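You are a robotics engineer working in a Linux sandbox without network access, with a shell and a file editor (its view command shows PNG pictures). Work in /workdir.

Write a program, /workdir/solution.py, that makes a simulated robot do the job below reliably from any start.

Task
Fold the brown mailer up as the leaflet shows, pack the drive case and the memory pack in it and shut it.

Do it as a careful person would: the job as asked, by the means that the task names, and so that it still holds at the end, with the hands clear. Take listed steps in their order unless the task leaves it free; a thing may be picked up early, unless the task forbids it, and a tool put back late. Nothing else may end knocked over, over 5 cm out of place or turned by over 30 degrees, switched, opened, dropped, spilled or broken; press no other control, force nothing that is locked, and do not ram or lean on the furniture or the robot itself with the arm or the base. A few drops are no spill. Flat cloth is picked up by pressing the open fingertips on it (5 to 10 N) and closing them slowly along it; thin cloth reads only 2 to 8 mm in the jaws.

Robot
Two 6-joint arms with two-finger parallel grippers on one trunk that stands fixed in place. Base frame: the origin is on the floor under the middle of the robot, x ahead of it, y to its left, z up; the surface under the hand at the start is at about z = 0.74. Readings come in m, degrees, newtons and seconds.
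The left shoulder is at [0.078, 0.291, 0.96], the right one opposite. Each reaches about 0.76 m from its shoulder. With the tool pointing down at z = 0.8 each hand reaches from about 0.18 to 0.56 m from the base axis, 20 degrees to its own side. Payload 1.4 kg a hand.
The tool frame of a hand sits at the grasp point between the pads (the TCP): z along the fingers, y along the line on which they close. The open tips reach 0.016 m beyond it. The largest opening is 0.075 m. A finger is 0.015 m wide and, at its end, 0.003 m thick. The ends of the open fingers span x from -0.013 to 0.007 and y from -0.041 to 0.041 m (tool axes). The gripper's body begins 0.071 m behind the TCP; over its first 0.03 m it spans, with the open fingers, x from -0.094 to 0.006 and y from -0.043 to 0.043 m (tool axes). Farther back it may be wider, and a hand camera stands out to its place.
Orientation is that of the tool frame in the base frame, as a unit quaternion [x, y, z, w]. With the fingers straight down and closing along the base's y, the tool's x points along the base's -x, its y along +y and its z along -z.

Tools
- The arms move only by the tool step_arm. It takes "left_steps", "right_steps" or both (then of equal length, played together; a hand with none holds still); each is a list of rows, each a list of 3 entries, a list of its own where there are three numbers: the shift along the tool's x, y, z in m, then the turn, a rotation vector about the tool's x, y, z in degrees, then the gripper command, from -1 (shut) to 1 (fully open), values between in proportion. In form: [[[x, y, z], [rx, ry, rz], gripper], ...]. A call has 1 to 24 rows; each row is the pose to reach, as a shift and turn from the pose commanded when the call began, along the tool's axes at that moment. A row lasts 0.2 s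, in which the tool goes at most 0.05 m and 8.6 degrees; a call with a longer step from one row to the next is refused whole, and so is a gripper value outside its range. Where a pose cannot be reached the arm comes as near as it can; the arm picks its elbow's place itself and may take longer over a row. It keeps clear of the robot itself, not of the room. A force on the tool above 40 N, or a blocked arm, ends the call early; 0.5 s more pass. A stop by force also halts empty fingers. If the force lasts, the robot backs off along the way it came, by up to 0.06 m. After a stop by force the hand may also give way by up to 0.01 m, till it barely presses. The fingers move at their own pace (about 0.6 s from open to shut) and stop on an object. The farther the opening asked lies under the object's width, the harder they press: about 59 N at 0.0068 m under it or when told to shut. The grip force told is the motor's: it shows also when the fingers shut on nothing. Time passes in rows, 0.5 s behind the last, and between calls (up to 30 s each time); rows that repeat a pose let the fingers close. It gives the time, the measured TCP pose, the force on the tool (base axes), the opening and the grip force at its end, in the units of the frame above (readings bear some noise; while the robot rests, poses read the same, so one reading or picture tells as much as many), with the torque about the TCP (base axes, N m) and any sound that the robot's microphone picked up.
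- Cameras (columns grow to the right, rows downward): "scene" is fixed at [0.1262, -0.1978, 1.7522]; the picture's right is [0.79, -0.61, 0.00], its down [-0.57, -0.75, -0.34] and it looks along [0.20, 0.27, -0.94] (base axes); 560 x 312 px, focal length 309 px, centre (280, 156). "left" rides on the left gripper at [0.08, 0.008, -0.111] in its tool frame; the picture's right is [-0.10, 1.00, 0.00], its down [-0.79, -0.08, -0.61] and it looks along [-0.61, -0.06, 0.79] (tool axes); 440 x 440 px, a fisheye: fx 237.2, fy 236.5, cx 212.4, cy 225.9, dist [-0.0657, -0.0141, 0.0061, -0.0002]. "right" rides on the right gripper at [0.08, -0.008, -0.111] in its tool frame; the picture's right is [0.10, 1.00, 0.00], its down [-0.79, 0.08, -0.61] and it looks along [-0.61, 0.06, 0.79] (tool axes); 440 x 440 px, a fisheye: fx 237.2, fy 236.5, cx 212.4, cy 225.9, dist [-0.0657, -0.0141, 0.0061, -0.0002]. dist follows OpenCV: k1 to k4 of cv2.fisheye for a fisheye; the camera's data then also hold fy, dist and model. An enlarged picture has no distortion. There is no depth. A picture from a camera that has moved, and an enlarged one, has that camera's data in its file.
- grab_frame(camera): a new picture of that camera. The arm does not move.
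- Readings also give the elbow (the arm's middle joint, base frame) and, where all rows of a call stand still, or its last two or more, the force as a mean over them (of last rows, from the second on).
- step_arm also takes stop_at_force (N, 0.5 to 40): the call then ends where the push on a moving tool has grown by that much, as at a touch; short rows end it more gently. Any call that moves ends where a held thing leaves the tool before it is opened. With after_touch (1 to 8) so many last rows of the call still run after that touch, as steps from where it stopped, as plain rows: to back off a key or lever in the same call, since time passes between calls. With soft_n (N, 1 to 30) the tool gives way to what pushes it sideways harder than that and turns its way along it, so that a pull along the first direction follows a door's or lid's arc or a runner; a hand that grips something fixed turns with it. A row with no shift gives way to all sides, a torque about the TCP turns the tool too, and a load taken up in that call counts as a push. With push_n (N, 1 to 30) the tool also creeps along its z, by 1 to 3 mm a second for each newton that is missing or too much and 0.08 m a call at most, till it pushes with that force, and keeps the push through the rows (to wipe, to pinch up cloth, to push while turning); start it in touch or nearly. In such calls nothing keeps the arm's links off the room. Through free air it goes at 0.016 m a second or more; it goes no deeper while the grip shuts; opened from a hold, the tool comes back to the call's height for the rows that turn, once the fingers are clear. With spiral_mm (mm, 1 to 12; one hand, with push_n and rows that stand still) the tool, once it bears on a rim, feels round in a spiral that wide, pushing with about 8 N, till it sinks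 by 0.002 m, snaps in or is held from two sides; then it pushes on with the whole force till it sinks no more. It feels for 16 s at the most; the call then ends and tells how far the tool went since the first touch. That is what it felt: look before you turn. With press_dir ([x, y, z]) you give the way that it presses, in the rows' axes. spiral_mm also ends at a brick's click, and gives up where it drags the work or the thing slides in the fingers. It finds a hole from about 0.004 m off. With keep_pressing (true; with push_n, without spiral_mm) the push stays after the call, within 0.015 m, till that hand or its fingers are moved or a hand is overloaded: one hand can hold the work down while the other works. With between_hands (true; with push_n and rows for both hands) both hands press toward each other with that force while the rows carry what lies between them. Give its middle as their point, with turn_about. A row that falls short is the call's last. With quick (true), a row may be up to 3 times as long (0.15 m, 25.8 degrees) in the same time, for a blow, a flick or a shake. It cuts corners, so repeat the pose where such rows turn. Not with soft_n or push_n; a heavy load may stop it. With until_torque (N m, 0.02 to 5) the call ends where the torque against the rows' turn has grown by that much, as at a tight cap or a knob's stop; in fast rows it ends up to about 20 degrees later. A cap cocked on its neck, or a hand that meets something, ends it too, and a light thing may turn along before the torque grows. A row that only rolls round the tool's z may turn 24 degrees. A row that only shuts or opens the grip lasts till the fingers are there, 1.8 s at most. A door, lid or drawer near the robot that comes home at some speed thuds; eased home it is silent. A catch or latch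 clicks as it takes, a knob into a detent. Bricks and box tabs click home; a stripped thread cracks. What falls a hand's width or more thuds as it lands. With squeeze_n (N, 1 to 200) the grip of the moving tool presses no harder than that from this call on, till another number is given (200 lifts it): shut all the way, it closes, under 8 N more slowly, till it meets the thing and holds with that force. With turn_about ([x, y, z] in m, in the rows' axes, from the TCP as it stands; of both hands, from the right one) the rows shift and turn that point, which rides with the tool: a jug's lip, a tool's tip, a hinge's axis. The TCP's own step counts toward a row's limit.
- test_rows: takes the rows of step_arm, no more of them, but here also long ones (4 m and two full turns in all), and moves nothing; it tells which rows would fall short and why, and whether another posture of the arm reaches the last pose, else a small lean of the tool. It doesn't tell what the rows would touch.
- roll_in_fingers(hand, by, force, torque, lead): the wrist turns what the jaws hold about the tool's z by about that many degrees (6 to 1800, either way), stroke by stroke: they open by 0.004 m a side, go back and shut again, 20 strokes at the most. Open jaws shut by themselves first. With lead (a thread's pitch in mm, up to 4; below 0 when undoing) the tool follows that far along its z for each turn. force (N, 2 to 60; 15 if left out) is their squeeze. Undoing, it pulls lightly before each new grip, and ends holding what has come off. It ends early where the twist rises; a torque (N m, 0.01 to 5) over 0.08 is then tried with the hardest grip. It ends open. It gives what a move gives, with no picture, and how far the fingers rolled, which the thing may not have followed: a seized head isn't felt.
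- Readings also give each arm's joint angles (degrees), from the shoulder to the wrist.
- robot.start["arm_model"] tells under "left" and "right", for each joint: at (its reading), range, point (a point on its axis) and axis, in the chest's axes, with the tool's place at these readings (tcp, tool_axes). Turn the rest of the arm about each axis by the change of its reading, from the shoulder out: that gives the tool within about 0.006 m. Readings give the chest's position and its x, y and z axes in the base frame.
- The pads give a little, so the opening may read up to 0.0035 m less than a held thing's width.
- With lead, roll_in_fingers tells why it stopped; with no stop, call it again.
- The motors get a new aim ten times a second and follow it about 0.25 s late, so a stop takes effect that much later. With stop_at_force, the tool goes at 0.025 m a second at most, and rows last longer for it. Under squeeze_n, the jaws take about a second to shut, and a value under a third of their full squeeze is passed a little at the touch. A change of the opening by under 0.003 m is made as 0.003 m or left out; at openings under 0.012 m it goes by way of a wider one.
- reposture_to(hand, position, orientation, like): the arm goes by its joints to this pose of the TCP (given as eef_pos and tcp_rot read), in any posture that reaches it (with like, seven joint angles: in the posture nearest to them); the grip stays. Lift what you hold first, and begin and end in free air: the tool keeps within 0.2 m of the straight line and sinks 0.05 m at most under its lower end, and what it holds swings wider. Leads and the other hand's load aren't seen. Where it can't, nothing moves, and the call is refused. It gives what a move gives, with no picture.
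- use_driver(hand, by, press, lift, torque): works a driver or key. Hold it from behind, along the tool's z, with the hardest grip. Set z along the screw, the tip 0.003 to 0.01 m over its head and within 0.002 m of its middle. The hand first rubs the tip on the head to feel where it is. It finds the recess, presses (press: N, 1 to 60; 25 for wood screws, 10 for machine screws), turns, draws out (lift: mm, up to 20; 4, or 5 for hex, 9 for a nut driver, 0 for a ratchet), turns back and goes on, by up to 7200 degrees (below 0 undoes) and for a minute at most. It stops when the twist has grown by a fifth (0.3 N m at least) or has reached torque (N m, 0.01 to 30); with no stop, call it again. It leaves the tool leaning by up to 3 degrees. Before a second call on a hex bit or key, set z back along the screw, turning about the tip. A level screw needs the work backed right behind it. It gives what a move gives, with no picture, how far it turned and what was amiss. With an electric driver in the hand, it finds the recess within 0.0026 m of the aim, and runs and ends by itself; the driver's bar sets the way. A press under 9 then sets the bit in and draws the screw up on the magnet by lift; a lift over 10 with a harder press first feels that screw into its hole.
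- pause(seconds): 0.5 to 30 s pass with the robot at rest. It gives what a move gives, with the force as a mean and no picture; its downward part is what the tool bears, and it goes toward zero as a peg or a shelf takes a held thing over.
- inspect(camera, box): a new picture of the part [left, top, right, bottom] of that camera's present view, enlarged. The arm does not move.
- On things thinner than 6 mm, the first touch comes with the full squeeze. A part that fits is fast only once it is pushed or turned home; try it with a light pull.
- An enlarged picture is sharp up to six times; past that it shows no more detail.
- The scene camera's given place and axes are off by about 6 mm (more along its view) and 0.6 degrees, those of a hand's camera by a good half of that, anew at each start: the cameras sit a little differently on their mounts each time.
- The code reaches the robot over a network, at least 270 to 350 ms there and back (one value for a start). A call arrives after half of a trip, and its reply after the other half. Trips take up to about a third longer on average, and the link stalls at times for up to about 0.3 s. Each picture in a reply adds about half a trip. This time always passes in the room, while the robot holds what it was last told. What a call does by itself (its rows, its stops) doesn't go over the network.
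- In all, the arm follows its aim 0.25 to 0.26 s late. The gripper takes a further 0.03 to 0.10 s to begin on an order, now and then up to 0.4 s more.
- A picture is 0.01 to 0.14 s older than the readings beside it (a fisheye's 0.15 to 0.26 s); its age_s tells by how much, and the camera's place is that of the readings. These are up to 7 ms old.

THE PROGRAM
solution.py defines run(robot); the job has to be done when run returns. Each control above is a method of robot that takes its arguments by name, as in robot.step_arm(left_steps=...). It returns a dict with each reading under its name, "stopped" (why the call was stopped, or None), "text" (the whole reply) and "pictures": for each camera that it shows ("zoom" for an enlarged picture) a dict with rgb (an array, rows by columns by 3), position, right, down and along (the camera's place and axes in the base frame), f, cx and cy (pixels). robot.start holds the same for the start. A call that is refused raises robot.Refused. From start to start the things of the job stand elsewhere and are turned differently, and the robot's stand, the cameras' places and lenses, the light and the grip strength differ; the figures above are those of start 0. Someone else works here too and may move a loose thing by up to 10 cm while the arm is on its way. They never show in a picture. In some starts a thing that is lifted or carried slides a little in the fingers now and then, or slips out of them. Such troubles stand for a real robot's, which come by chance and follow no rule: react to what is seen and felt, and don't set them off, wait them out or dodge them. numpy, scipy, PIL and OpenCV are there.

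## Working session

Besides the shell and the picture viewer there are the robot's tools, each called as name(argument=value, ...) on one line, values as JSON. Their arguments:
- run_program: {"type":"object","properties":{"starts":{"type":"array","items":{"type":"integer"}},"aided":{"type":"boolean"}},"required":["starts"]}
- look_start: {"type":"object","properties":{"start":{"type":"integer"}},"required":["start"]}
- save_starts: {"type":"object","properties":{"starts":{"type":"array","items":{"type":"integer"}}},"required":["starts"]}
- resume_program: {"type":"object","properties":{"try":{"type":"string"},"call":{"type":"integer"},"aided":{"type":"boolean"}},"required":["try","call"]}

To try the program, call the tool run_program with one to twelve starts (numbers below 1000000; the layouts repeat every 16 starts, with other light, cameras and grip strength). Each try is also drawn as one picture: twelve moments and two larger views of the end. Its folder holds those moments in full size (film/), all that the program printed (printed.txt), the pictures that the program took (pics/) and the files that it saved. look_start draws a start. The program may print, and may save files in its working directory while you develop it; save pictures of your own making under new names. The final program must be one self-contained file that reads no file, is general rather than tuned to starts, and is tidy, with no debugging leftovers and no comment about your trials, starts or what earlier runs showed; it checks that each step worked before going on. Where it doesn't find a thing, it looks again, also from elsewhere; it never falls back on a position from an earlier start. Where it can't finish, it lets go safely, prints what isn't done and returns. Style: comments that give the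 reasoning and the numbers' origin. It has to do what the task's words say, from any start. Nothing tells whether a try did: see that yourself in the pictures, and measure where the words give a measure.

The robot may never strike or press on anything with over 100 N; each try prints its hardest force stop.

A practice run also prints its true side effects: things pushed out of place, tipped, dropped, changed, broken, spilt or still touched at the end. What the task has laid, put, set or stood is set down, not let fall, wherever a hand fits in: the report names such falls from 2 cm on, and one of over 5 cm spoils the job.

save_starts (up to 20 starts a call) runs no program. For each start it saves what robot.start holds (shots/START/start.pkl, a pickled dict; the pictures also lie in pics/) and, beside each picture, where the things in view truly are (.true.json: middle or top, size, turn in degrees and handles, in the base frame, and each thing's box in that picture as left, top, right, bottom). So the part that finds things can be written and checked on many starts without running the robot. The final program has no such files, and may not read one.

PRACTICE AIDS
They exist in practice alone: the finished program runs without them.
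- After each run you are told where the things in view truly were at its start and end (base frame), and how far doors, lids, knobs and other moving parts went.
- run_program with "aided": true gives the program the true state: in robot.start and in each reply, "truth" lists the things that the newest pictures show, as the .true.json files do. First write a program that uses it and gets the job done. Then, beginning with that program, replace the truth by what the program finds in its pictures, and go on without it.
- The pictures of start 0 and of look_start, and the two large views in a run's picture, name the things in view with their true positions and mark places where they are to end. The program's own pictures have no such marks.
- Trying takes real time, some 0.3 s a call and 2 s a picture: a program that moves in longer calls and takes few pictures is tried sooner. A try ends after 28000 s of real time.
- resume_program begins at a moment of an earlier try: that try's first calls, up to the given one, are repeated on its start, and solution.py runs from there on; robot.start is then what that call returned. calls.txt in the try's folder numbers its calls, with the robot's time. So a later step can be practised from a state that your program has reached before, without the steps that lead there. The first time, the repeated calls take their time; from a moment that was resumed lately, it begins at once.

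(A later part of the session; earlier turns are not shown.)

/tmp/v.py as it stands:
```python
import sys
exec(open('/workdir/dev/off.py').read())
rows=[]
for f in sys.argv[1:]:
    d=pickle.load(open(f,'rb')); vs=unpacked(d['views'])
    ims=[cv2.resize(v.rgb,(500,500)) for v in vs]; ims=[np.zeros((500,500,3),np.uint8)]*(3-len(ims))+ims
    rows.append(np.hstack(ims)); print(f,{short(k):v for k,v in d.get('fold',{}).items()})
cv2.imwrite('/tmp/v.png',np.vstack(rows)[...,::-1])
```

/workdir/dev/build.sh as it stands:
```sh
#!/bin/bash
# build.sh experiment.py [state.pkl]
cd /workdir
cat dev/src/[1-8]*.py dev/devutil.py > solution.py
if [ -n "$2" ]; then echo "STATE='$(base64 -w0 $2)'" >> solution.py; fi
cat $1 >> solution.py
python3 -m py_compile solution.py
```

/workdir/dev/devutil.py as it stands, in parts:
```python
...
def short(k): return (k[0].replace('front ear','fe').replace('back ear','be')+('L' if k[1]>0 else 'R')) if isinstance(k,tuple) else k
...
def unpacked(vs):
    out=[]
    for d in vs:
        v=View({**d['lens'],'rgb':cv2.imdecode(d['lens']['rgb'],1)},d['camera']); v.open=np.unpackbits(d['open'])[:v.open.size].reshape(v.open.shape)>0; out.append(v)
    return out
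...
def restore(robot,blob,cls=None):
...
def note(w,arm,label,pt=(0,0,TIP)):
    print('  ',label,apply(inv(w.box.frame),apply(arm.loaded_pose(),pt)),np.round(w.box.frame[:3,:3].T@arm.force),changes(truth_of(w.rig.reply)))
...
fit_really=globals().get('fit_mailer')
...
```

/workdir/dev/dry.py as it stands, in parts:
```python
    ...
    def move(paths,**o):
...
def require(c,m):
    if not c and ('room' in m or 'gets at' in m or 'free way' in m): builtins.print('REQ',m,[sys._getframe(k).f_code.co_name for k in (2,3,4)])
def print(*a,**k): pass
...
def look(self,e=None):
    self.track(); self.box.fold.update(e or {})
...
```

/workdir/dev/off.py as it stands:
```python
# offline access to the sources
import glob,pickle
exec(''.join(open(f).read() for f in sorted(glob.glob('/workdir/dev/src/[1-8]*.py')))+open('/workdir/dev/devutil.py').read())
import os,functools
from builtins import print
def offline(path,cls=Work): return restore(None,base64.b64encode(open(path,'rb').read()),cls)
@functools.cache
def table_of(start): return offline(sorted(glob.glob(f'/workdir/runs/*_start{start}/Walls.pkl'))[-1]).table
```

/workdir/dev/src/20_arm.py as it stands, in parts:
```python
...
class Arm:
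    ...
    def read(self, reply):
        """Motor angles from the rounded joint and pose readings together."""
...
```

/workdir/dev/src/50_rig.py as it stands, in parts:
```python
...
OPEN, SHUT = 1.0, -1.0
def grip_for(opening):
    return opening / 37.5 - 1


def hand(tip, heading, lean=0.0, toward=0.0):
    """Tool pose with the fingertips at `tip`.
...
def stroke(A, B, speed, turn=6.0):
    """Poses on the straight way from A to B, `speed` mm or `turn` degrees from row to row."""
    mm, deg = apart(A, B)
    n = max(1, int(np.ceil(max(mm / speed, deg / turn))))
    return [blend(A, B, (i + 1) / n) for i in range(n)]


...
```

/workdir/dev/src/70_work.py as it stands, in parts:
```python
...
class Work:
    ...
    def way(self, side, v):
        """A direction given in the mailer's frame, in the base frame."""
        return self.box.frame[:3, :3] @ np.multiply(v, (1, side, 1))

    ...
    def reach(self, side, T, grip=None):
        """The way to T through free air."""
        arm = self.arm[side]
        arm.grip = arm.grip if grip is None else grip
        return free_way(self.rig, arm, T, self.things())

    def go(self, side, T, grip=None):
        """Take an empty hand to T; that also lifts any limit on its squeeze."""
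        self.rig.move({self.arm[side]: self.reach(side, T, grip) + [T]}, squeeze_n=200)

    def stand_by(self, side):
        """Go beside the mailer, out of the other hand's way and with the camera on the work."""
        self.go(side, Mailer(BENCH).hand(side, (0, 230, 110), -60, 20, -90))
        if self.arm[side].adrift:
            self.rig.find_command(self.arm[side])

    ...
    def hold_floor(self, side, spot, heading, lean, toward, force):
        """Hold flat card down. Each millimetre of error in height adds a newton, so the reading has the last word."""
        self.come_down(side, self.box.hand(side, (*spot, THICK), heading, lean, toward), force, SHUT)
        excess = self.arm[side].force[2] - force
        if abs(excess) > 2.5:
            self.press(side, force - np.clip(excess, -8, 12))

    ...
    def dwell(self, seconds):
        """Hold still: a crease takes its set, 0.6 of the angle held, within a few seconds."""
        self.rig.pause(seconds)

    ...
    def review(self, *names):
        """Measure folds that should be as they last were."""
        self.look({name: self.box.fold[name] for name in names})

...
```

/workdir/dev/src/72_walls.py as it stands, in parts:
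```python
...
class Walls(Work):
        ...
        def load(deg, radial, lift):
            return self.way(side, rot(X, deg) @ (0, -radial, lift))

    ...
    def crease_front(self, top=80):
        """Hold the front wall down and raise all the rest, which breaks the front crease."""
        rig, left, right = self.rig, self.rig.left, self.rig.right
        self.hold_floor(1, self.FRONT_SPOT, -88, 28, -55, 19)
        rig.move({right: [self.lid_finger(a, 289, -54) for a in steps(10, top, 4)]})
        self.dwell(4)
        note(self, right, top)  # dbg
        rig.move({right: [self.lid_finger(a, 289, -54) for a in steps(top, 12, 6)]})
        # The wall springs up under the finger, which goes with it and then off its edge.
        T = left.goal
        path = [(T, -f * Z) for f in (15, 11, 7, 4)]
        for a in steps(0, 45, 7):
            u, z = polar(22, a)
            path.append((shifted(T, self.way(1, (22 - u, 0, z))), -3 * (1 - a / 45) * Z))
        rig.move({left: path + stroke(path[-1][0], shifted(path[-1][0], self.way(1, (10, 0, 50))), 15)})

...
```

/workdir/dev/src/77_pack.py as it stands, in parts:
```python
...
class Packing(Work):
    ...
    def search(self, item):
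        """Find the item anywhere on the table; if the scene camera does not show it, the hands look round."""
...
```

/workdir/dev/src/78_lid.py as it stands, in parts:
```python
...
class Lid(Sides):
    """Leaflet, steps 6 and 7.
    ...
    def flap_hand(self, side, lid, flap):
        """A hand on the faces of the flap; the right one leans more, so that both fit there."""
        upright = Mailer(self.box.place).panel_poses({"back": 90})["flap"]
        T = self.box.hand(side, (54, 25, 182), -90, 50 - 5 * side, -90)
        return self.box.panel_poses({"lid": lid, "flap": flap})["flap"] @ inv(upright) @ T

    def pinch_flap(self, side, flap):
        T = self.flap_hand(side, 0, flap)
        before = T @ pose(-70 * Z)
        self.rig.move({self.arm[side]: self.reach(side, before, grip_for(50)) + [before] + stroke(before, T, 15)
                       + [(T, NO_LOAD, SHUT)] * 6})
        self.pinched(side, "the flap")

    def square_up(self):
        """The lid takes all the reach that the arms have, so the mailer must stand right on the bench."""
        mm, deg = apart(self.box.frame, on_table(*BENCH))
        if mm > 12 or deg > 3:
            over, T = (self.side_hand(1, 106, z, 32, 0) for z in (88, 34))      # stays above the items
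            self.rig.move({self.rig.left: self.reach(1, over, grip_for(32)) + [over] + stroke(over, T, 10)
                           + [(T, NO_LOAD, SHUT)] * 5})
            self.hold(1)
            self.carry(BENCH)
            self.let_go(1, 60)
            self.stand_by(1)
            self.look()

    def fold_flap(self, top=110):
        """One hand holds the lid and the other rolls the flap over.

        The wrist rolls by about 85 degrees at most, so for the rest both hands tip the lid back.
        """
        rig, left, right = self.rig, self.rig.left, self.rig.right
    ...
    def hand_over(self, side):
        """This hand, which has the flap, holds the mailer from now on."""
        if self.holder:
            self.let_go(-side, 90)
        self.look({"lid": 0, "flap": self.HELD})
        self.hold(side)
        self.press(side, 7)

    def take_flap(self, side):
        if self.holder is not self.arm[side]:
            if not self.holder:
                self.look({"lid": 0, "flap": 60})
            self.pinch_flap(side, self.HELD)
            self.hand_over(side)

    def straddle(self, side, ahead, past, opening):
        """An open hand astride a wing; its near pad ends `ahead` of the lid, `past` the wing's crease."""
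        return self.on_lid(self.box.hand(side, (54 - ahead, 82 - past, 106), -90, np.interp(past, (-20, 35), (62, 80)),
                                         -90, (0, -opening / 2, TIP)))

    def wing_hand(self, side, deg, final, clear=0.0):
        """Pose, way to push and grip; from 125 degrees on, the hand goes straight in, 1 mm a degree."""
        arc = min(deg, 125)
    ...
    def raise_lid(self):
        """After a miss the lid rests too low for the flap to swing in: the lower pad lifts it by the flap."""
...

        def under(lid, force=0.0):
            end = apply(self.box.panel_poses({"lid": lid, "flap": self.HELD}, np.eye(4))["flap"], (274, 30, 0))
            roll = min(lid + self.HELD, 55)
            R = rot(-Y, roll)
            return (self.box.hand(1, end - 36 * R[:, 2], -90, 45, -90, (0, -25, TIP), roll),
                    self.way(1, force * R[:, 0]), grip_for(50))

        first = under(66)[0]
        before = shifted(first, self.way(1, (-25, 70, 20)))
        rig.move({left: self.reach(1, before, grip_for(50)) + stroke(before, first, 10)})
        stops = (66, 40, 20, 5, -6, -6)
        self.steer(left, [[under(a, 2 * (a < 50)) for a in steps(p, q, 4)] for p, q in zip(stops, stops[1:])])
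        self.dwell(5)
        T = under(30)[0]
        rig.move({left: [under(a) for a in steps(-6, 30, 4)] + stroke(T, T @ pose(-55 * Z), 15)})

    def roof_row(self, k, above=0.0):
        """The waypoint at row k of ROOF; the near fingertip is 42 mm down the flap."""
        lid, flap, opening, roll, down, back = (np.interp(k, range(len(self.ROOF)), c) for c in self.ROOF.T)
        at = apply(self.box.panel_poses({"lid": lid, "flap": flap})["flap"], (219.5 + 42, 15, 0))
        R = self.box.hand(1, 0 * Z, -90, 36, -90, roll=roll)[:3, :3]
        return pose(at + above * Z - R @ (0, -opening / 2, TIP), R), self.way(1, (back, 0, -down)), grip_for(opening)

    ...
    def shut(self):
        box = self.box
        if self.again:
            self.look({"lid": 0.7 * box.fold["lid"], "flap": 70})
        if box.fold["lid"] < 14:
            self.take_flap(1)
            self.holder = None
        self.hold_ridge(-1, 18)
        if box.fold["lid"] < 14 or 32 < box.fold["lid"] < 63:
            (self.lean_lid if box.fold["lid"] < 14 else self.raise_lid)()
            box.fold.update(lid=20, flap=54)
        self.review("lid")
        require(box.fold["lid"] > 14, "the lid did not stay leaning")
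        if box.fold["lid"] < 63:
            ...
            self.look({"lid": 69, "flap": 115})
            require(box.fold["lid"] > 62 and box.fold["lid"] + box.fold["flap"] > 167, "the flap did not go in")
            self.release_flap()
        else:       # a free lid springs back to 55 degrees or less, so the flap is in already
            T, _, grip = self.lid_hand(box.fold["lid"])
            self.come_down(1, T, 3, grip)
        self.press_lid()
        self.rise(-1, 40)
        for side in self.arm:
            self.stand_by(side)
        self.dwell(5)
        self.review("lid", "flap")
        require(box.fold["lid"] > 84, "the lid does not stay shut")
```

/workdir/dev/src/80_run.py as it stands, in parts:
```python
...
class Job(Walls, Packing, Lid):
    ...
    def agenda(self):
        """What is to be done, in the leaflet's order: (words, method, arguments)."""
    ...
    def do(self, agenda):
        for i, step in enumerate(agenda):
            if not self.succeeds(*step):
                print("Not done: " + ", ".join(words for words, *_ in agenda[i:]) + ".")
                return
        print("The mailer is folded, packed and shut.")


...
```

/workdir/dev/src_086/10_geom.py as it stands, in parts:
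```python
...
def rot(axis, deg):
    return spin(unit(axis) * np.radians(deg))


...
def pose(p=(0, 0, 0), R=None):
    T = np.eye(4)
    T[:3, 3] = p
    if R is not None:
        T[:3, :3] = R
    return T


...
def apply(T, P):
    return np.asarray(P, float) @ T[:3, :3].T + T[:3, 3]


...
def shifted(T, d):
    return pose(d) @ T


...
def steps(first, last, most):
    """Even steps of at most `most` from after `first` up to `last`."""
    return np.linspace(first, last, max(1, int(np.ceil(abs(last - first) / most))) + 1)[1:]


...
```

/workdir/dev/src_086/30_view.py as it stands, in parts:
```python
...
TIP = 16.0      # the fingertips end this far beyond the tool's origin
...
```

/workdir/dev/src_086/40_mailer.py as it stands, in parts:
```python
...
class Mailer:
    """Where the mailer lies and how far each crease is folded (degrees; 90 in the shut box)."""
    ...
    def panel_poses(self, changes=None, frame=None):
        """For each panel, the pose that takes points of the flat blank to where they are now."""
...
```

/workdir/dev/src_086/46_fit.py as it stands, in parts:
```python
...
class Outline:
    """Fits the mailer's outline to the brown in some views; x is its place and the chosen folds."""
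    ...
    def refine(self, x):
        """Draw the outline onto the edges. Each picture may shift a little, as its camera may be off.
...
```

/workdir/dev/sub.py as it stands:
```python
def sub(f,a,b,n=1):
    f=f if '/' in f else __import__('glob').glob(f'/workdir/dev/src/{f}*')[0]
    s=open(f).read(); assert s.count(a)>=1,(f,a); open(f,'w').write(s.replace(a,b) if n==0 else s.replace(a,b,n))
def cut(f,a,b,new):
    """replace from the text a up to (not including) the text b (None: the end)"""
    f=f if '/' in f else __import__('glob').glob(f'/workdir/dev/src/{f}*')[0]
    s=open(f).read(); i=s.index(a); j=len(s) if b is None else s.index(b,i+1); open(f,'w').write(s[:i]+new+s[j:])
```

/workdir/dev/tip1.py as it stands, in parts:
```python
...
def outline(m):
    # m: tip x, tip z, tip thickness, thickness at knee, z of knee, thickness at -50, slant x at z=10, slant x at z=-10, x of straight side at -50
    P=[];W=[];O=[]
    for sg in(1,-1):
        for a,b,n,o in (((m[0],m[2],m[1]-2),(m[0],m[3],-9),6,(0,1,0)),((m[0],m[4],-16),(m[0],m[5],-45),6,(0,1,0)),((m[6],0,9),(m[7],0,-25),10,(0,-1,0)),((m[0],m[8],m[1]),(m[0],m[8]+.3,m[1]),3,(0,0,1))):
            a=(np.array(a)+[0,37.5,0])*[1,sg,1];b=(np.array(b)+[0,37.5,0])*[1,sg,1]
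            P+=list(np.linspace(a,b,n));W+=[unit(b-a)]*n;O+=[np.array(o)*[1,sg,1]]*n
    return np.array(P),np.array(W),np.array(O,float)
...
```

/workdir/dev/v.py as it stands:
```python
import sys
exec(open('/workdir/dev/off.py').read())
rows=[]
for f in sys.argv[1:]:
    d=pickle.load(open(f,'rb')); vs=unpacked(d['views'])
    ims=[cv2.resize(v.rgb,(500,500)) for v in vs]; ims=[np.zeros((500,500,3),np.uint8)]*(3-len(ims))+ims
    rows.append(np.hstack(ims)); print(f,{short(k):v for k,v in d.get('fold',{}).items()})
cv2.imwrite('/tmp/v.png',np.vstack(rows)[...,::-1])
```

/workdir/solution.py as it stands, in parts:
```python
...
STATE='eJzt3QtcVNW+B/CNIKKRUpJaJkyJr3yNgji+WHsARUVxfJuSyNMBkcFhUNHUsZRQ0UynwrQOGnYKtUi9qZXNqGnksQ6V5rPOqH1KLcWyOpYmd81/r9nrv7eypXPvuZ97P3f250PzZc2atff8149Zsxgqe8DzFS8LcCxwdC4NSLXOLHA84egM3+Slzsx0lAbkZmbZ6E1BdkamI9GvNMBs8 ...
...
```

```bash
cd /workdir && export OMP_NUM_THREADS=1 && for f in runs/0[89][3-9]*/out.txt; do grep -q "^--- shut" $f && echo $f $(sed -n '/--- shut/,$p' $f | grep "^L" | tail -1 | cut -c1-130); done; cat dev/src/46_fit.py; python3 dev/v.py runs/095_start103/look14.pkl
```

```text
runs/084_start9/out.txt L8 Job.review+2 [416.5 0.7 0.2] err [-0.9 -0.3 0.3] lid:89 flap:85 q 0.91 |
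runs/085_start100/out.txt L36 Job.review+2 [419.7 -2.9 1.4] err [-0.5 0.2 0.4] lid:90 flap:86 q 0.91 |
runs/085_start101/out.txt L36 Job.review+2 [420.2 -0.9 1.5] err [-0.8 -0.2 0.6] lid:90 flap:86 q 0.87 |
runs/085_start102/out.txt L36 Job.review+2 [422.1 3.5 1.2] err [-0.8 -0.2 0.2] lid:90 flap:84 q 0.88 |
runs/085_start104/out.txt L37 Job.review+2 [420.8 0.8 1.7] err [-1.2 0.6 0.1] lid:90 flap:85 q 0.9 |
runs/085_start106/out.txt L37 Job.review+2 [416. -1. 1.3] err [-1.4 1.1 0.3] lid:88 flap:86 q 0.85 |
runs/085_start107/out.txt L37 Job.review+2 [420.3 1.1 1.7] err [-0.5 -0.5 0.2] lid:90 flap:84 q 0.9 |
runs/085_start108/out.txt L42 Job.review+2 [424.5 5.1 -0.2] err [-0.8 0.1 0.2] lid:88(+2) flap:85(-8) q 0.82 |
runs/085_start109/out.txt L37 Job.review+2 [419.4 3.7 0.8] err [-0.9 0. 0.5] lid:90 flap:84 q 0.81 |
runs/085_start114/out.txt L49 Job.shut+15 [455.8 8.7 -18.3] err [-0.3 0.6 -0. ] lid:76(+1) flap:86(-1) q 0.86 |
runs/086_start105/out.txt L40 Job.review+2 [405.5 -4. 9.9] err [-0.3 0.7 0.1] lid:89 flap:85 q 0.92 |
runs/089_start113/out.txt L40 Job.review+2 [403.9 34.5 1. ] err [-0. 0.3 -0.1] lid:89(-2) flap:87(-1) q 0.9 |
runs/089_start115/out.txt L37 Job.review+2 [410.7 17.1 -2.2] err [-0.5 0.1 -0.3] lid:90(-1) flap:82 q 0.85 |
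runs/089_start117/out.txt L42 Job.review+2 [416. -14.8 7.4] err [-0.8 0. 0.3] lid:90(-1) flap:87(-2) q 0.86 |
runs/093_start103/out.txt L44 Job.shut+15 [485.1 11.7 -34.1] err [-0.3 1.1 0.1] lid:82(+1) flap:67(-2) q 0.87 |
runs/093_start108/out.txt L39 Job.review+2 [415.9 -0.3 0.8] err [-1.8 0.1 -0.2] lid:90 flap:85 q 0.8 |
runs/093_start114/out.txt L41 Job.review+2 [423.2 -5.2 0.6] err [-0.1 0. 0.1] lid:106 flap:90 q 0.85 |
runs/095_start103/out.txt L14 Job.review+2 [458.4 -19. -7.6] err [-0.9 -0.6 -0. ] lid:84 flap:79 q 0.81 |
# ------------------------------------------------------------------ measuring the half-folded mailer

def edge_ring(outline, step=6.0):
    """A panel's corners with points between them, on both of its faces: (2, n, 3)."""
    ring = [a + (b - a) * f for a, b in zip(np.array(outline, float), np.roll(outline, -1, 0))
            for f in steps(0, 1, step / np.linalg.norm(b - a))]
    return np.array([np.c_[ring, np.full(len(ring), z)] for z in (0, THICK)])


RINGS = {name: edge_ring(panel[3]) for name, panel in PANELS.items()}
RING_ENDS = np.cumsum([ring.shape[1] for ring in RINGS.values()])
RING_NEXT = np.concatenate([np.roll(part, -1) for part in np.split(np.arange(RING_ENDS[-1]), RING_ENDS[:-1])])


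class Outline:
    """Fits the mailer's outline to the brown in some views; x is its place and the chosen folds."""

    def __init__(self, box, views, folds, table):
        self.box, self.views, self.folds = box, views, folds
        # The floor and the leaflet's drawings are brown too, so brown counts only against the mat.
        self.evidence = [np.float32(view.open * (view.light > 30) * np.where(view.card, table.behind(view), -1))
                         for view in views]
        self.prior = np.r_[box.place, [box.fold[name] for name in folds]]

    def corners(self, x):
        """Where the panels' rings appear in each view."""
        poses = self.box.panel_poses(dict(zip(self.folds, x[3:])), on_table(*x[:3]))
        P = np.concatenate([apply(poses[name], ring) for name, ring in RINGS.items()], 1)
        return [view.project(P.reshape(-1, 3)).reshape(2, -1, 2) for view in self.views]

    @staticmethod
    def mask(view, uv):
        mask = np.zeros(view.open.shape, np.uint8)
        for face in np.int32((uv - 0.5).clip(-3000, 3000) * 8):
            for ring in np.split(face, RING_ENDS[:-1]):
                cv2.fillPoly(mask, [ring], 1, shift=3)
        return mask

    def overlap(self, x):
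        """Brown pixels inside the outline less the others; unlikely folds cost a little."""
        inside = sum(cv2.sumElems(evidence * self.mask(view, uv))[0]
                     for view, evidence, uv in zip(self.views, self.evidence, self.corners(x)))
        return inside - 3 * np.abs(x - self.prior).sum()

    def search(self, x):
        """Try one number after the other: the place in shrinking steps, a fold once over its whole range."""
        for step in (8, 8, 6, 4, 3, 2):
            for i, axis in enumerate(np.eye(len(x))):
                if i < 3:
                    offsets = np.arange(-2, 3) * step / (1 + (i == 2))
                else:
                    offsets = np.r_[0, np.arange(-24, 150, 6) - x[i]] if step == 4 else np.arange(-2, 3) * step
                x = max((x + d * axis for d in offsets), key=self.overlap)
        return x

    def search_widely(self):
        """For a mailer that has slipped or been moved: by up to 120 mm and 30 degrees."""
        shifts = grid((-120, 120), (-120, 120), (-60, 60), step=20) * (1, 1, 0.5)
        return self.search(max(self.prior + np.pad(shifts, ((0, 0), (0, len(self.folds)))), key=self.overlap))

    def targets(self, view, evidence, uv, reach):
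        """Pieces of the outline for which the picture shows an edge: face, index, normal, place."""
        mask, ahead = self.mask(view, uv), uv[:, RING_NEXT]
        middle, along = (uv + ahead) / 2, (ahead - uv)[0]
        normal = unit(along[:, ::-1] * (1, -1) + 1e-9)
        index = np.tile(np.arange(len(normal)), 2)
        normal = np.r_[normal, -normal]
        face = (middle[:, index] * normal).sum(2).argmax(0)
        at = middle[face, index]
        free = np.all([view.sample(mask, at + d * normal) == 0 for d in (2.5, 5)], 0)
        free &= (view.sample(evidence, at + 4 * normal) != 0) & (np.linalg.norm(along, axis=1)[index] > 1.5)
        face, index, normal, at = face[free], index[free], normal[free], at[free]
        offsets = np.arange(-reach - 3, reach + 3.01, 0.5)
        line = at[:, None] + offsets[None, :, None] * normal[:, None]
        card, other = (view.sample(np.float32(m & view.open), line) for m in (view.card, ~view.card & (view.light > 90)))
        shift, found = strongest_step(view.sample(view.brown, line), (card[:, :-12] > 0.6) & (other[:, 12:] > 0.6),
                                      offsets, 0.1)
        return face[found], index[found], normal[found], ((at * normal).sum(1) + shift)[found], len(found)

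    def refine(self, x):
        """Draw the outline onto the edges. Each picture may shift a little, as its camera may be off.

        Returns x, and how many pieces of the outline the edges bear out and do not bear out.
        """
        size, count = len(x), 2 * len(self.views)
        spread = np.r_[15, 15, 8, [15] * (size - 3), [0.5] * count]
        x = mean = np.r_[x, np.zeros(count)]

        def shifted_corners(x):
            return [uv + d for uv, d in zip(self.corners(x[:size]), x[size:].reshape(-1, 2))]

        def residual(x):
            return np.concatenate([((uv[face, i] + uv[face, RING_NEXT[i]]) / 2 * normal).sum(1) - target
                                   for uv, (face, i, normal, target, _) in zip(shifted_corners(x), seen)])

        for reach in (9, 5, 3):
            seen = [self.targets(*each, reach) for each in zip(self.views, self.evidence, shifted_corners(x))]
            x, info, r = solve_robust(residual, x, np.full(len(x), 0.05), (mean, spread), max(1, reach / 4), 3)
        self.seen, self.shifts = seen, x[size:]  # dbg
        self.sigma = np.sqrt(np.diag(np.linalg.inv(info + np.diag(spread ** -2.0))))  # dbg
        hits = (np.abs(r) < 2).sum()
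        return x[:size], hits, sum(part[-1] for part in seen) - hits


def fit_mailer(box, views, folds, table):
    """Set the mailer's place and the named folds from pictures."""
    outline = Outline(box, views, folds, table)
    x, hits, misses = first = outline.refine(outline.search(outline.prior))
    fits, odd = [first], np.abs(x - outline.prior) > 12
    if odd[3:].any():       # the search tends to hide a panel that does not stand against the mat
        fits += [outline.refine(np.r_[x[:3], np.where(odd, outline.prior, x)[3:]])]
    if hits < 1.5 * (misses + 20):      # of a right outline, 70 to 95 % is borne out
        fits += [outline.refine(outline.prior), outline.refine(outline.search_widely())]
    x, hits, misses = max(fits, key=lambda fit: fit[1] - fit[2] / 4)
    box.quality = (round(hits / (hits + misses + 20), 2), outline.sigma)  # dbg
    require(hits > 0.4 * (misses + 20), "the mailer was not recognised")
    box.place = x[:3]
    box.fold.update(zip(folds, x[3:]))


runs/095_start103/look14.pkl {'floor': 0, 'feL': 89.5, 'beL': 89.5, 'outerL': 89.6, 'topL': 91.0, 'innerL': 88.3, 'wingL': 89.0, 'feR': 89.5, 'beR': 89.5, 'outerR': 89.6, 'topR': 92.0, 'innerR': 87.4, 'wingR': 89.0}
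```

View /tmp/v.png

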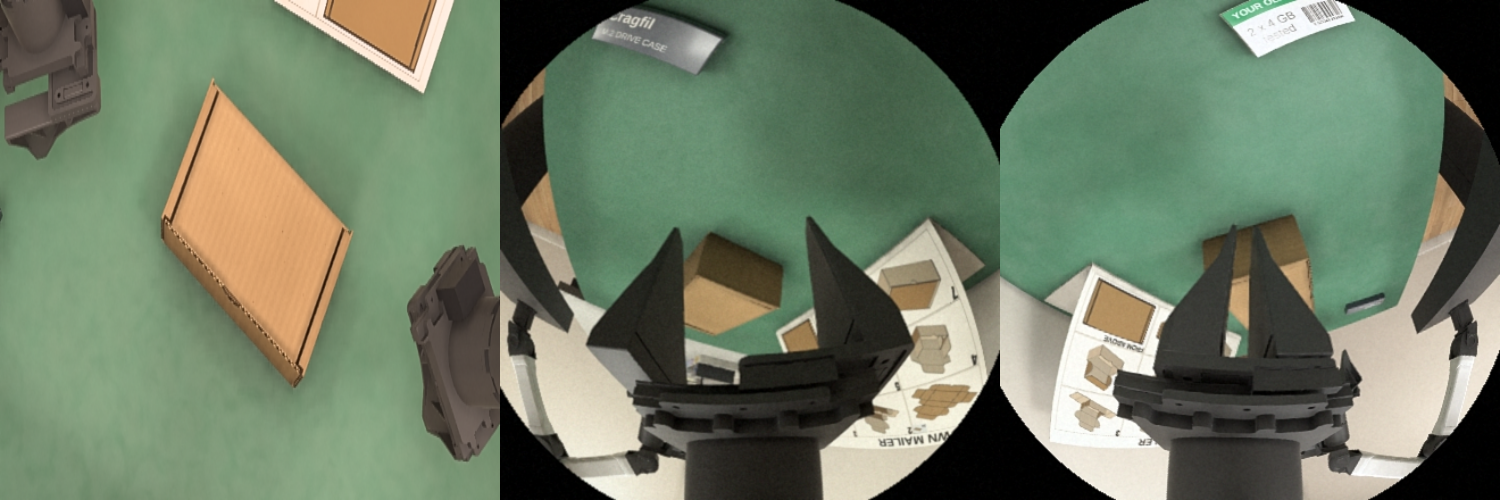

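```bash
cd /workdir && export OMP_NUM_THREADS=1 && cat > /tmp/a.py <<'E'
exec(open('/workdir/dev/off.py').read())
for f,st in (('095_start103/look14','095_start103/shut'),('093_start114/look41','093_start114/shut'),('095_start103/look09','095_start103/shut')):
    d=pickle.load(open(f'/workdir/runs/{f}.pkl','rb')); w=offline(f'/workdir/runs/{st}.pkl')
    print({short(k):round(float(v)) for k,v in d['box']['fold'].items()})
    V=unpacked(d['views'])
    for sub in ([0,1,2],[0,1],[0,2],[1,2]):
        import copy
        b=Mailer((0,0,0)); b.__dict__.update(copy.deepcopy(d['box']))
        fit_really(b,[V[i] for i in sub],d['folds'],w.table); print(sub,[round(b.fold[k]) for k in d['folds']],b.quality)
E
python3 /tmp/a.py
```

```text
{'floor': 0, 'front': 91, 'back': 89, 'lid': 90, 'flap': 90, 'feL': 73, 'beL': 89, 'outerL': 90, 'topL': 90, 'innerL': 90, 'wingL': 87, 'feR': 79, 'beR': 86, 'outerR': 90, 'topR': 90, 'innerR': 90, 'wingR': 91}
[0, 1, 2] [84, 79] (np.float64(0.81), array([0.4, 0.4, 0.1, 2.3, 5.7, 0.4, 0.4, 0.3, 0.2, 0.3, 0.3]))
[0, 1] [86, 90] (np.float64(0.83), array([ 0.5,  0.4,  0.1,  2.7, 15. ,  0.4,  0.4,  0.3,  0.2]))
[0, 2] [85, 92] (np.float64(0.73), array([0.4, 0.5, 0.1, 8. , 6.2, 0.4, 0.4, 0.3, 0.3]))
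[1, 2] [83, 84] (np.float64(0.84), array([0.5, 0.6, 0.2, 2.2, 2.5, 0.4, 0.2, 0.4, 0.3]))
{'floor': 0, 'front': 91, 'back': 89, 'lid': 90, 'flap': 90, 'feL': 74, 'beL': 84, 'outerL': 90, 'topL': 90, 'innerL': 90, 'wingL': 88, 'feR': 80, 'beR': 87, 'outerR': 90, 'topR': 90, 'innerR': 90, 'wingR': 89}
[0, 1, 2] [106, 90] (np.float64(0.85), array([0.4, 0.4, 0.1, 1.2, 2.5, 0.4, 0.4, 0.3, 0.2, 0.3, 0.2]))
[0, 1] [107, 90] (np.float64(0.82), array([ 0.4,  0.4,  0.1,  1. , 15. ,  0.4,  0.4,  0.3,  0.2]))
[0, 2] [91, 90] (np.float64(0.83), array([ 0.4,  0.4,  0.1,  0.6, 15. ,  0.4,  0.4,  0.3,  0.2]))
[1, 2] [91, 82] (np.float64(0.84), array([0.5, 0.6, 0.1, 0.6, 0.9, 0.4, 0.3, 0.3, 0.3]))
{'floor': 0, 'front': 91, 'back': 89, 'lid': 7, 'flap': 70, 'feL': 73, 'beL': 89, 'outerL': 90, 'topL': 90, 'innerL': 90, 'wingL': 87, 'feR': 79, 'beR': 86, 'outerR': 90, 'topR': 90, 'innerR': 90, 'wingR': 91}
[0, 1, 2] [10, 9] (np.float64(0.86), array([ 0.4,  0.4,  0.1,  0.1, 11.2,  0.4,  0.3,  0.3,  0.2,  0.3,  0.2]))
[0, 1] [10, 49] (np.float64(0.84), array([ 0.5,  0.5,  0.1,  0.1, 11.1,  0.4,  0.4,  0.3,  0.3]))
[0, 2] [10, 51] (np.float64(0.83), array([ 0.5,  0.5,  0.1,  0.1, 11.1,  0.4,  0.4,  0.3,  0.3]))
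[1, 2] [12, 70] (np.float64(0.85), array([ 0.5,  0.6,  0.3,  0.4, 15. ,  0.4,  0.3,  0.4,  0.3]))
```

```bash
cd /workdir && export OMP_NUM_THREADS=1 && nproc && cat > /tmp/a.py <<'E'
exec(open('/workdir/dev/off.py').read())
import copy,multiprocessing as mp
@functools.cache
def tab(d): return offline([p for p in glob.glob(d+'/*.pkl') if not re.search('look|item|survey',p)][0]).table
def one(f):
    d=pickle.load(open(f,'rb'))
    if not d['folds']: return None
    b=Mailer((0,0,0)); b.__dict__.update(copy.deepcopy(d['box']))
    o=Outline(b,unpacked(d['views']),d['folds'],tab(os.path.dirname(f)))
    x,h,m=o.refine(o.search(o.prior)); odd=np.abs(x-o.prior)>12
    if not odd[3:].any(): return None
    x2,h2,m2=o.refine(np.r_[x[:3], np.where(odd, o.prior, x)[3:]])
    return (round(h-m/4-h2+m2/4,1),f[14:-4],d['label'][4:],[(short(k),round(o.prior[3+i]),round(x[3+i]),round(x2[3+i]),d['fold'].get(k)) for i,k in enumerate(d['folds']) if odd[3+i] and abs(x[3+i]-x2[3+i])>8])
fs=[f for f in sorted(glob.glob('/workdir/runs/0[89]*/look*.pkl')) if int(f[14:17])>=85]
with mp.Pool(8) as p: R=[r for r in p.map(one,fs,8) if r and r[3]]
print(len(fs),len(R))
for r in sorted(R):
    if r[0]>=0: print(*r)
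E
time python3 /tmp/a.py
```

```text
1
1167 36
1.5 089_start127/look19 fold_ears+7 [('feL', 83, 100, 72, 84.5)]
3.2 085_start107/look36 shut+15 [('flap', 115, 102, 116, 114.8)]
4.2 092_start111/look05 take_flap+3 [('flap', 60, 37, 47, -0.1)]
14.2 085_start114/look44 shut+3 [('lid', 43, 56, 42, None)]
14.2 091_start111/look15 review+2 [('lid', 90, 57, 75, 53.4), ('flap', 90, 49, 94, 56.1)]
21.5 086_start103/look26 press_ridges+16 [('lid', 0, -20, -6, None)]
24.2 095_start103/look10 take_flap+3 [('flap', 60, 9, 38, None)]
24.8 095_start103/look09 shut+3 [('flap', 70, 9, 49, None)]
27.8 091_start111/look16 shut+3 [('lid', 34, 57, 33, 53.4)]
37.8 085_start114/look40 review+2 [('lid', 90, 57, 85, None), ('flap', 90, 54, 87, None)]
49.5 093_start103/look36 shut+3 [('flap', 70, 45, 57, None)]
50.2 085_start114/look41 shut+3 [('lid', 34, 57, 34, None)]
62.8 086_start111/look32 review+2 [('outerL', 90, 48, 98, 51.8)]
68.0 091_start111/look18 shut+15 [('flap', 115, 88, 98, 89.9)]
68.2 086_start111/look22 review+2 [('outerL', 92, 47, 99, 50.9)]
88.2 093_start117/look28 review+2 [('outerL', 90, 48, 90, 51.9)]
89.2 086_start111/look27 review+2 [('outerL', 89, 49, 98, 51.8)]
91.5 092_start111/look01 review+2 [('lid', 20, -5, 34, 0.1)]
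91.5 093_start117/look23 review+2 [('outerL', 90, 48, 90, 51.9)]
97.8 093_start103/look44 shut+15 [('flap', 115, 67, 88, 68.8)]
102.8 093_start117/look18 review+2 [('outerL', 88, 48, 81, 51.9)]
113.0 093_start103/look38 shut+15 [('lid', 69, 82, 68, 79.1), ('flap', 115, 65, 98, 68.3)]
113.5 093_start103/look41 shut+15 [('flap', 115, 67, 104, 69.0)]
180.5 086_start111/look23 secure+16 [('back', 88, 68, 91, 67.6)]
222.2 086_start111/look35 review+2 [('back', 72, 87, 78, 86.3)]
269.8 093_start111/look10 crease+30 [('back', 28, 1, 26, 7.9)]
287.5 093_start110/look07 crease+30 [('back', 28, 1, 18, 7.8)]
real	3m14.054s
user	6m17.089s
sys	0m4.885s
```

```bash
cd /workdir && export OMP_NUM_THREADS=1 && cat > /tmp/e.py <<'E'
exec(open('/workdir/dev/sub.py').read())
sub('72','self.FRONT_SPOT, -88, 28, -55, 19)','self.FRONT_SPOT, -88, 28, -66, 19)')
sub('70','np.clip(excess, -8, 12)','np.clip(excess, -5, 12)')
sub('46','''    x, hits, misses = max(fits, key=lambda fit: fit[1] - fit[2] / 4)
''','''    # A surprise has to fit clearly better than what was expected.
    x, hits, misses = max(fits, key=lambda fit: fit[1] - fit[2] / 4 - 6 * (np.abs(fit[0] - outline.prior).max() > 12))
''')
sub('78','''    def pinch_flap(self, side, flap):
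        T = self.flap_hand(side, 0, flap)
        before = T @ pose(-70 * Z)
        self.rig.move({self.arm[side]: self.reach(side, before, grip_for(50)) + [before]''','''    def pinch_flap(self, side, flap, lid=0, opening=50):
        T = self.flap_hand(side, lid, flap)
        before = T @ pose(-70 * Z)
        self.rig.move({self.arm[side]: self.reach(side, before, grip_for(opening)) + [before]''')
cut('78','    def take_flap','    def straddle','''    def take_flap(self, side):
        arm = self.arm[side]
        if self.holder is arm:
            return
        if self.holder:
            self.pinch_flap(side, self.HELD)
        else:       # left to itself, the folded flap rests at 50 to 70 degrees
            self.box.fold["flap"] = 60
            self.review("lid")
            self.pinch_flap(side, 55, self.box.fold["lid"], 72)
            self.rig.move({arm: stroke(arm.goal, self.flap_hand(side, 0, self.HELD), 4, 3)})
        self.hand_over(side)

''')
cut('78','        def under(lid, force=0.0):','    def roof_row','''        def under(lid, force=0.0):
            end = apply(self.box.panel_poses({"lid": lid, "flap": self.HELD}, np.eye(4))["flap"], (274, 30, 0))
            roll = min(lid + self.HELD, 55)     # the wrist goes no farther
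            R = rot(-Y, roll)
            return self.box.hand(1, end - 36 * R[:, 2], -90, 45, -90, (0, -25, TIP), roll), self.way(1, force * R[:, 0])

        first, last = under(66)[0], under(34)[0]
        before = shifted(first, self.way(1, (-25, 70, 20)))
        rig.move({left: self.reach(1, before, grip_for(50)) + stroke(before, first, 10)
                  + [under(a, 0.8 * (a < 50)) for a in steps(66, 4, 3)]})
        self.dwell(5)
        note(self, left, 'raised')  # dbg
        rig.move({left: [under(a) for a in steps(4, 34, 4)] + stroke(last, last @ pose(-55 * Z), 15)})

''')
sub('78','''            self.look({"lid": 0.7 * box.fold["lid"], "flap": 70})
''','''            self.look({"lid": 0.7 * box.fold["lid"], "flap": 70})
            box.fold["flap"] = max(box.fold["flap"], 55)
''')
cut('78','''        for side in self.arm:
            self.stand_by(side)
        self.dwell(5)''',None,'''        self.stand_by(1)
        self.go(-1, box.hand(-1, (50, 190, 110), -110, 25, -110), OPEN)     # from here the lid's edge shows
        self.dwell(5)
        self.review("lid", "flap")
        require(box.fold["lid"] > 84, "the lid does not stay shut")


''')
E
python3 /tmp/e.py; cat > dev/x2.py <<'E'
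def run_really(robot):
    w=restore(robot,STATE); w.again=1; w.raise_lid(); w.box.fold.update(lid=20,flap=54)
    hr=Lid.hold_ridge
    def once(s,*a): Lid.hold_ridge=hr
    Lid.hold_ridge=once
    w.do(w.agenda()[-1:])
E
dev/build.sh dev/x2.py runs/095_start103/raise1.pkl; python3 dev/dry.py 15; sed -n '398,402p' runs/095_start103/calls.txt | cut -c1-150; grep -n "^#9[345] " runs/095_start103/log.txt | cut -c1-200
```

```text
15 335 {'fold_wing/r/miss': -1}
398 810.5 s step_arm
399 811.5 s step_arm
400 814.2 s step_arm
401 819.1 s step_arm
402 821.4 s step_arm
1473:#93 step_arm ['send', 'settle', 'hold_ridge', 'shut', 'succeeds', 'do'] [('right_steps', 1)]
1494:#94 step_arm ['send', 'move', 'hold_ridge', 'shut', 'succeeds', 'do'] [('right_steps', 9)]
1515:#95 step_arm ['send', 'move', 'raise_lid', 'rl', 'shut', 'succeeds'] [('left_steps', 20)]
```

resume_program(try="095_start103", call=400, aided=true)

```text
start 103: the program ran to its end; ended at 901 s after 43 calls; force stops 0; side effects: none; picture: runs/096_start103/film.png
truly, at the start (base frame, m): brown mailer middle [0.348, -0.015, 0.741], turned -97.0 degrees; drive case middle [0.354, 0.273, 0.748], turned 0.0 degrees; brown mailer inside top [0.352, -0.016, 0.743], turned -97.0 degrees; memory pack middle [0.382, -0.293, 0.748], turned -162.0 degrees; brown mailer left inner wall middle [0.373, 0.174, 0.741], turned to 0.0 degrees (shut 90.0, open 0.0); brown mailer left wall top middle [0.369, 0.142, 0.741], turned to 0.0 degrees (shut 90.0, open 0.0); brown mailer right wall top middle [0.328, -0.172, 0.741], turned to 0.0 degrees (shut 90.0, open 0.0); brown mailer right outer wall middle [0.332, -0.138, 0.741], turned to -0.0 degrees (shut 90.0, open 0.0); brown mailer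 right inner wall middle [0.323, -0.205, 0.741], turned to 0.0 degrees (shut 90.0, open 0.0); brown mailer right back ear middle [0.416, -0.139, 0.741], turned to 0.0 degrees (shut 90.0, open 0.0); brown mailer left outer wall middle [0.364, 0.108, 0.741], turned to -0.0 degrees (shut 90.0, open 0.0); brown mailer left front ear middle [0.28, 0.109, 0.741], turned to -0.0 degrees (shut 90.0, open 0.0); brown mailer right front ear middle [0.251, -0.117, 0.741], turned to -0.0 degrees (shut 90.0, open 0.0); brown mailer left back ear middle [0.445, 0.087, 0.741], turned to 0.0 degrees (shut 90.0, open 0.0); brown mailer right lid wing middle [0.501, -0.14, 0.741], turned to 0.0 degrees (shut 90.0, open 0.0); brown mailer back wall middle [0.432, -0.026, 0.741], turned to -0.0 degrees (shut 90.0, open 0.0)
truly, at the end (base frame, m): drive case middle [0.308, 0.295, 0.748], turned -10.0 degrees; memory pack middle [0.338, -0.318, 0.748], turned -170.0 degrees; brown mailer right wall top middle [0.431, -0.078, 0.802], turned to 92.0 degrees (shut 90.0, open 0.0); brown mailer right outer wall middle [0.431, -0.081, 0.772], turned to 89.6 degrees (shut 90.0, open 0.0); brown mailer right lid wing middle [0.433, -0.07, 0.778], turned to 89.0 degrees (shut 90.0, open 0.0); brown mailer right inner wall middle [0.431, -0.074, 0.772], turned to 87.3 degrees (shut 90.0, open 0.0); brown mailer left wall top middle [0.449, 0.102, 0.802], turned to 91.0 degrees (shut 90.0, open 0.0); brown mailer left outer wall middle [0.449, 0.105, 0.772], turned to 89.6 degrees (shut 90.0, open 0.0); brown mailer left inner wall middle [0.448, 0.098, 0.772], turned to 88.3 degrees (shut 90.0, open 0.0); brown mailer left lid wing middle [0.449, 0.094, 0.778], turned to 89.0 degrees (shut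 90.0, open 0.0); brown mailer lid middle [0.44, 0.012, 0.8], turned to 91.3 degrees (shut 90.0, open 0.0); brown mailer back wall middle [0.493, 0.007, 0.772], turned to 91.2 degrees (shut 90.0, open 0.0); brown mailer tuck flap middle [0.389, 0.017, 0.771], turned to 88.3 degrees (shut 90.0, open 0.0); brown mailer front wall middle [0.386, 0.017, 0.772], turned to 89.2 degrees (shut 90.0, open 0.0); mailer leaflet middle [0.733, 0.055, 0.873], turned -85.0 degrees
truly, parts that move: brown mailer left inner wall turns from 90 (shut) to 0 (open) degrees: 0 at the start, 0 to 88.3 on the way, 88.3 at the end; brown mailer left wall top turns from 90 (shut) to 0 (open) degrees: 0 at the start, 0 to 91.1 on the way, 91 at the end; brown mailer right wall top turns from 90 (shut) to 0 (open) degrees: 0 at the start, 0 to 92.2 on the way, 92 at the end; brown mailer right outer wall turns from 90 (shut) to 0 (open) degrees: -0 at the start, -0 to 90.4 on the way, 89.6 at the end; brown mailer right inner wall turns from 90 (shut) to 0 (open) degrees: 0 at the start, 0 to 87.5 on the way, 87.3 at the end; brown mailer right back ear turns from 90 (shut) to 0 (open) degrees: 0 at the start, 0 to 0 on the way, 0 at the end; brown mailer left outer wall turns from 90 (shut) to 0 (open) degrees: -0 at the start, -0 to 89.6 on the way, 89.6 at the end; brown mailer left front ear turns from 90 (shut) to 0 (open) degrees: -0 at the start, -0 to 89.5 on the way, 89.5 at the end
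The mailer is folded, packed and shut.
```

```bash
cd /workdir && cut -c1-200 runs/096_start103/out.txt
```

```text
   raised [ 52.3  26.4 200.2] [-2.  1. -1.] front=90 back=89 flap=52 outerL=90 topL=91 innerL=88 wingL=86 outerR=90 topR=92 innerR=87 wingR=88
--- shut t=833 call 4
L1 Job.review+2 [432.7   8.1  -5.4] err [0.3 0.7 0.3] lid:18(+1) q 0.89 | lid=17 flap=59 feL=90
   [ 1.8 -2.1  4.2] [ 12.2  17.  160.2] [-2.  0.  0.] lid=21 flap=71
   [1.6 0.8 3.3] [  6.8  14.  137.8] [-2.  0.  0.] lid=30 flap=90
   [ 3.   0.9 -0.8] [  7.1  13.8 127.1] [-5.  1.  2.] lid=32 flap=107
   [3.9 0.1 2.6] [  5.1  14.5 117.1] [-3.  1.  2.] lid=37 flap=120
   [-1.2  0.8 -0.4] [  2.4  14.3 115.4] [ 3. -1.  2.] lid=43 flap=118
   [1.8 0.3 1.1] [-10.5  14.5 103.1] [ 1. -1.  2.] lid=52 wingL=88
   [ 0.4 -1.5  1.4] [-15.5  16.5  88.4] [-0. -1.  1.] lid=60
   [-2.9  0.2 -3.1] [-15.9  15.1  79. ] [-1.  1.  3.] lid=66 flap=121
   on [-16.7  15.6  77.3] [-2.  1.  2.] 
   on [-16.7  15.7  77. ] [-2.  1.  3.] 
   on [-16.7  15.5  76.6] [-3.  0.  4.] 
   on [-16.6  16.1  75.9] [-4.  0.  5.] 
L2 Job.shut+16 [433.4   8.1  -6. ] err [0.2 0.7 0.2] lid:69(+1) flap:124(+4) q 0.87 | 
   roll -2.8 [-22.   15.4  84.1] [-2.  0.  3.] lid=62 flap=115
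   roll -2.8 [-23.1  14.5  87.9] [-2. -1.  3.] flap=109
   roll -2.8 [-21.8  15.3  89.4] [1. 0. 2.] flap=106
   roll -2.8 [-25.6  15.7  89. ] [-1. -0.  2.] 
   roll -2.8 [-26.9  15.9  89.7] [-0. -1.  2.] 
   bent 92 92 F4.9 [-30.7  15.3  66.7] [1. 1. 4.] lid=91 flap=88
   dwelt [-29.9  14.1  67.7] [ 2. -1.  8.] 
L3 Job.review+2 [432.6   7.9  -6. ] err [-0.7 -0.6  0.1] lid:90(-1) flap:84(-4) q 0.89 | back=91
The mailer is folded, packed and shut.
```

```bash
cd /workdir && for r in 093_start108 093_start114; do sed -n '/--- shut/,$p' runs/$r/out.txt | tail -n +12 | cut -c1-120; done
```

```text
   [-5.1  2.1  0.3] [  4.8  12.8 113.7] [ 2. -0.  2.] 
   [-12.9   2.9  -7.1] [  2.9  11.8 110.4] [4. 0. 3.] flap=129
   [-15.6   4.3 -16.5] [ -0.4  10.4 105.1] [2. 1. 7.] lid=34
   [-13.4   4.2 -17.4] [-6.3 10.5 92.1] [ 0.  3. 11.] lid=45 wingL=88
   on [-7.  10.7 91.2] [ 1.  1. 10.] 
   on [-21.7  13.5  71.4] [ 3. -2.  3.] lid=73 flap=121
L38 Job.shut+15 [417.9   0.1   1.3] err [0.4 0.6 0.1] lid:79(+3) flap:101(-14) q 0.79 | lid=76 flap=116
   roll -5.7 [-33.6  20.4  74.9] [0. 0. 2.] flap=101
   roll -5.7 [-34.9  20.2  76.4] [-1. -1.  2.] lid=78
   roll -5.7 [-36.3  21.   77.6] [-1. -0.  2.] 
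   roll -5.7 [-37.5  21.9  76.8] [-1.  0.  1.] lid=80 flap=98
   roll -5.7 [-39.7  22.2  77.7] [-1. -1.  2.] 
   bent 92 90 F4.1 [-39.8  21.3  68.5] [1. 3. 8.] lid=91 flap=88
   dwelt [-38.9  20.5  68.4] [ 1.  3. 12.] 
L39 Job.review+2 [415.9  -0.3   0.8] err [-1.8  0.1 -0.2] lid:90 flap:85 q 0.8 | 
The mailer is folded, packed and shut.
   [-1.1 -0.   1.8] [  1.4  15.  112.7] [2. 0. 1.] flap=121
   [-0.6 -0.1 -0.5] [ -8.8  15.1 104.2] [-1.  1.  2.] lid=42
   [-2.5  0.3 -4.2] [-13.   14.7  93.3] [-0.  1.  4.] lid=50
   [-3.9  1.8 -7.9] [-15.4  13.2  83.1] [-1.  3.  7.] lid=60
   on [-16.9  13.1  81.5] [-3.  2.  6.] 
   on [-17.6  14.1  78.4] [-3.  2.  6.] lid=64
   on [-20.1  13.   75.4] [-2. -0.  5.] lid=68 flap=118
L40 Job.shut+15 [422.1  -5.1   0.6] err [-1.3  0.5  0.1] lid:70(+3) flap:122(+4) q 0.84 | 
   roll -3.6 [-22.6  15.   84.3] [-1. -1.  2.] lid=62 flap=112
   roll -3.6 [-22.9  15.7  87.7] [0. 1. 3.] flap=106
   roll -3.6 [-25.6  16.   87. ] [-0. -0.  2.] lid=67
   roll -3.6 [-27.7  16.4  87.2] [ 0. -1.  2.] 
   roll -3.6 [-29.4  16.3  89. ] [ 1. -1.  2.] 
   bent 92 92 F4.8 [-33.6  15.9  66.5] [ 1. -0.  4.] lid=91 flap=88 wingL=89
   dwelt [-32.5  14.3  67.6] [ 1. -0.  9.] 
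L41 Job.review+2 [423.2  -5.2   0.6] err [-0.1  0.   0.1] lid:106 flap:90 q 0.85 | 
The mailer is folded, packed and shut.
```

```bash
cd /workdir && python3 - <<'E'
import glob,re
for f in sorted(glob.glob('runs/0[89]*/out.txt')):
    s=open(f).read()
    if '--- fold_wingL' not in s or '--- shut' not in s: continue
    a=s[s.index('--- fold_wingL'):s.index('--- shut')]; b=s[s.index('--- shut'):]
    lags=re.findall(r'^   \[ *(-?[\d.]+) +(-?[\d.]+) +(-?[\d.]+) *\]',b,re.M)[5:13]
    print(f[5:-8],re.findall(r'dwelt ([\d.]{4})',a),re.findall(r'wing(\w=\d+)',a),[round(float(l[2])) for l in lags[4:]],max(map(int,re.findall(r'flap=(\d+)',b) or [0])))
E
```

```text
084_start9 ['30.7', '30.5'] ['L=148', 'L=88', 'R=147', 'R=87'] [3, -3, -8, 0] 126
085_start100 ['30.2', '30.0'] ['L=149', 'L=88', 'R=148', 'R=88'] [3, -3, -9, 3] 127
085_start101 ['30.2', '30.0'] ['L=149', 'L=88', 'R=149', 'R=88'] [2, -4, -10, -1] 127
085_start102 ['31.0', '29.6'] ['L=148', 'L=88', 'R=148', 'R=88'] [3, -3, -9, -1] 126
085_start104 ['29.4', '30.0'] ['L=149', 'L=88', 'R=150', 'R=88'] [2, -3, -8, 1] 127
085_start106 ['29.4', '29.8'] ['L=150', 'L=89', 'R=150', 'R=88'] [2, -2, -8, 2] 123
085_start107 ['29.8', '30.5'] ['L=149', 'L=88', 'R=149', 'R=88'] [1, -2, -10, -2] 126
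085_start108 ['30.2', '31.4'] ['L=149', 'L=88', 'R=148', 'R=87'] [3, -1, -7, -3] 126
085_start109 ['29.7', '30.0'] ['L=150', 'L=89', 'R=149', 'R=88'] [1, -3, -10, 3] 126
085_start114 ['31.0', '29.3'] ['L=147', 'L=87', 'R=150', 'R=89'] [3, -2, -6, -6] 124
086_start105 ['32.0', '30.0'] ['L=147', 'L=85', 'R=148', 'R=87'] [1, -2, -6, -1] 126
089_start113 ['30.8', '31.0'] ['L=148', 'L=88', 'R=147', 'R=87'] [1, -3, -9, -1] 123
089_start115 ['29.6', '29.3'] ['L=150', 'L=88', 'R=149', 'R=88'] [0, -4, -9, 0] 123
089_start117 ['30.5', '30.5'] ['L=148', 'L=88', 'R=146', 'R=87'] [4, -3, -8, -1] 125
091_start111 ['31.3', '31.3'] ['L=151', 'L=88', 'R=146', 'R=148', 'R=87'] [-1, -3, -6, -6] 120
093_start103 ['30.5', '29.9'] ['L=148', 'L=88', 'R=150', 'R=89'] [3, 3, 2, -2] 86
093_start108 ['31.0', '30.2'] ['L=148', 'L=84', 'R=149', 'R=88'] [0, -7, -16, -17] 129
093_start114 ['30.7', '29.6'] ['L=149', 'L=87', 'R=148', 'R=88'] [2, 0, -4, -8] 121
095_start103 ['31.0', '30.0'] ['L=148', 'L=86', 'R=149', 'R=88'] [2, -2, -14, 18] 128
```

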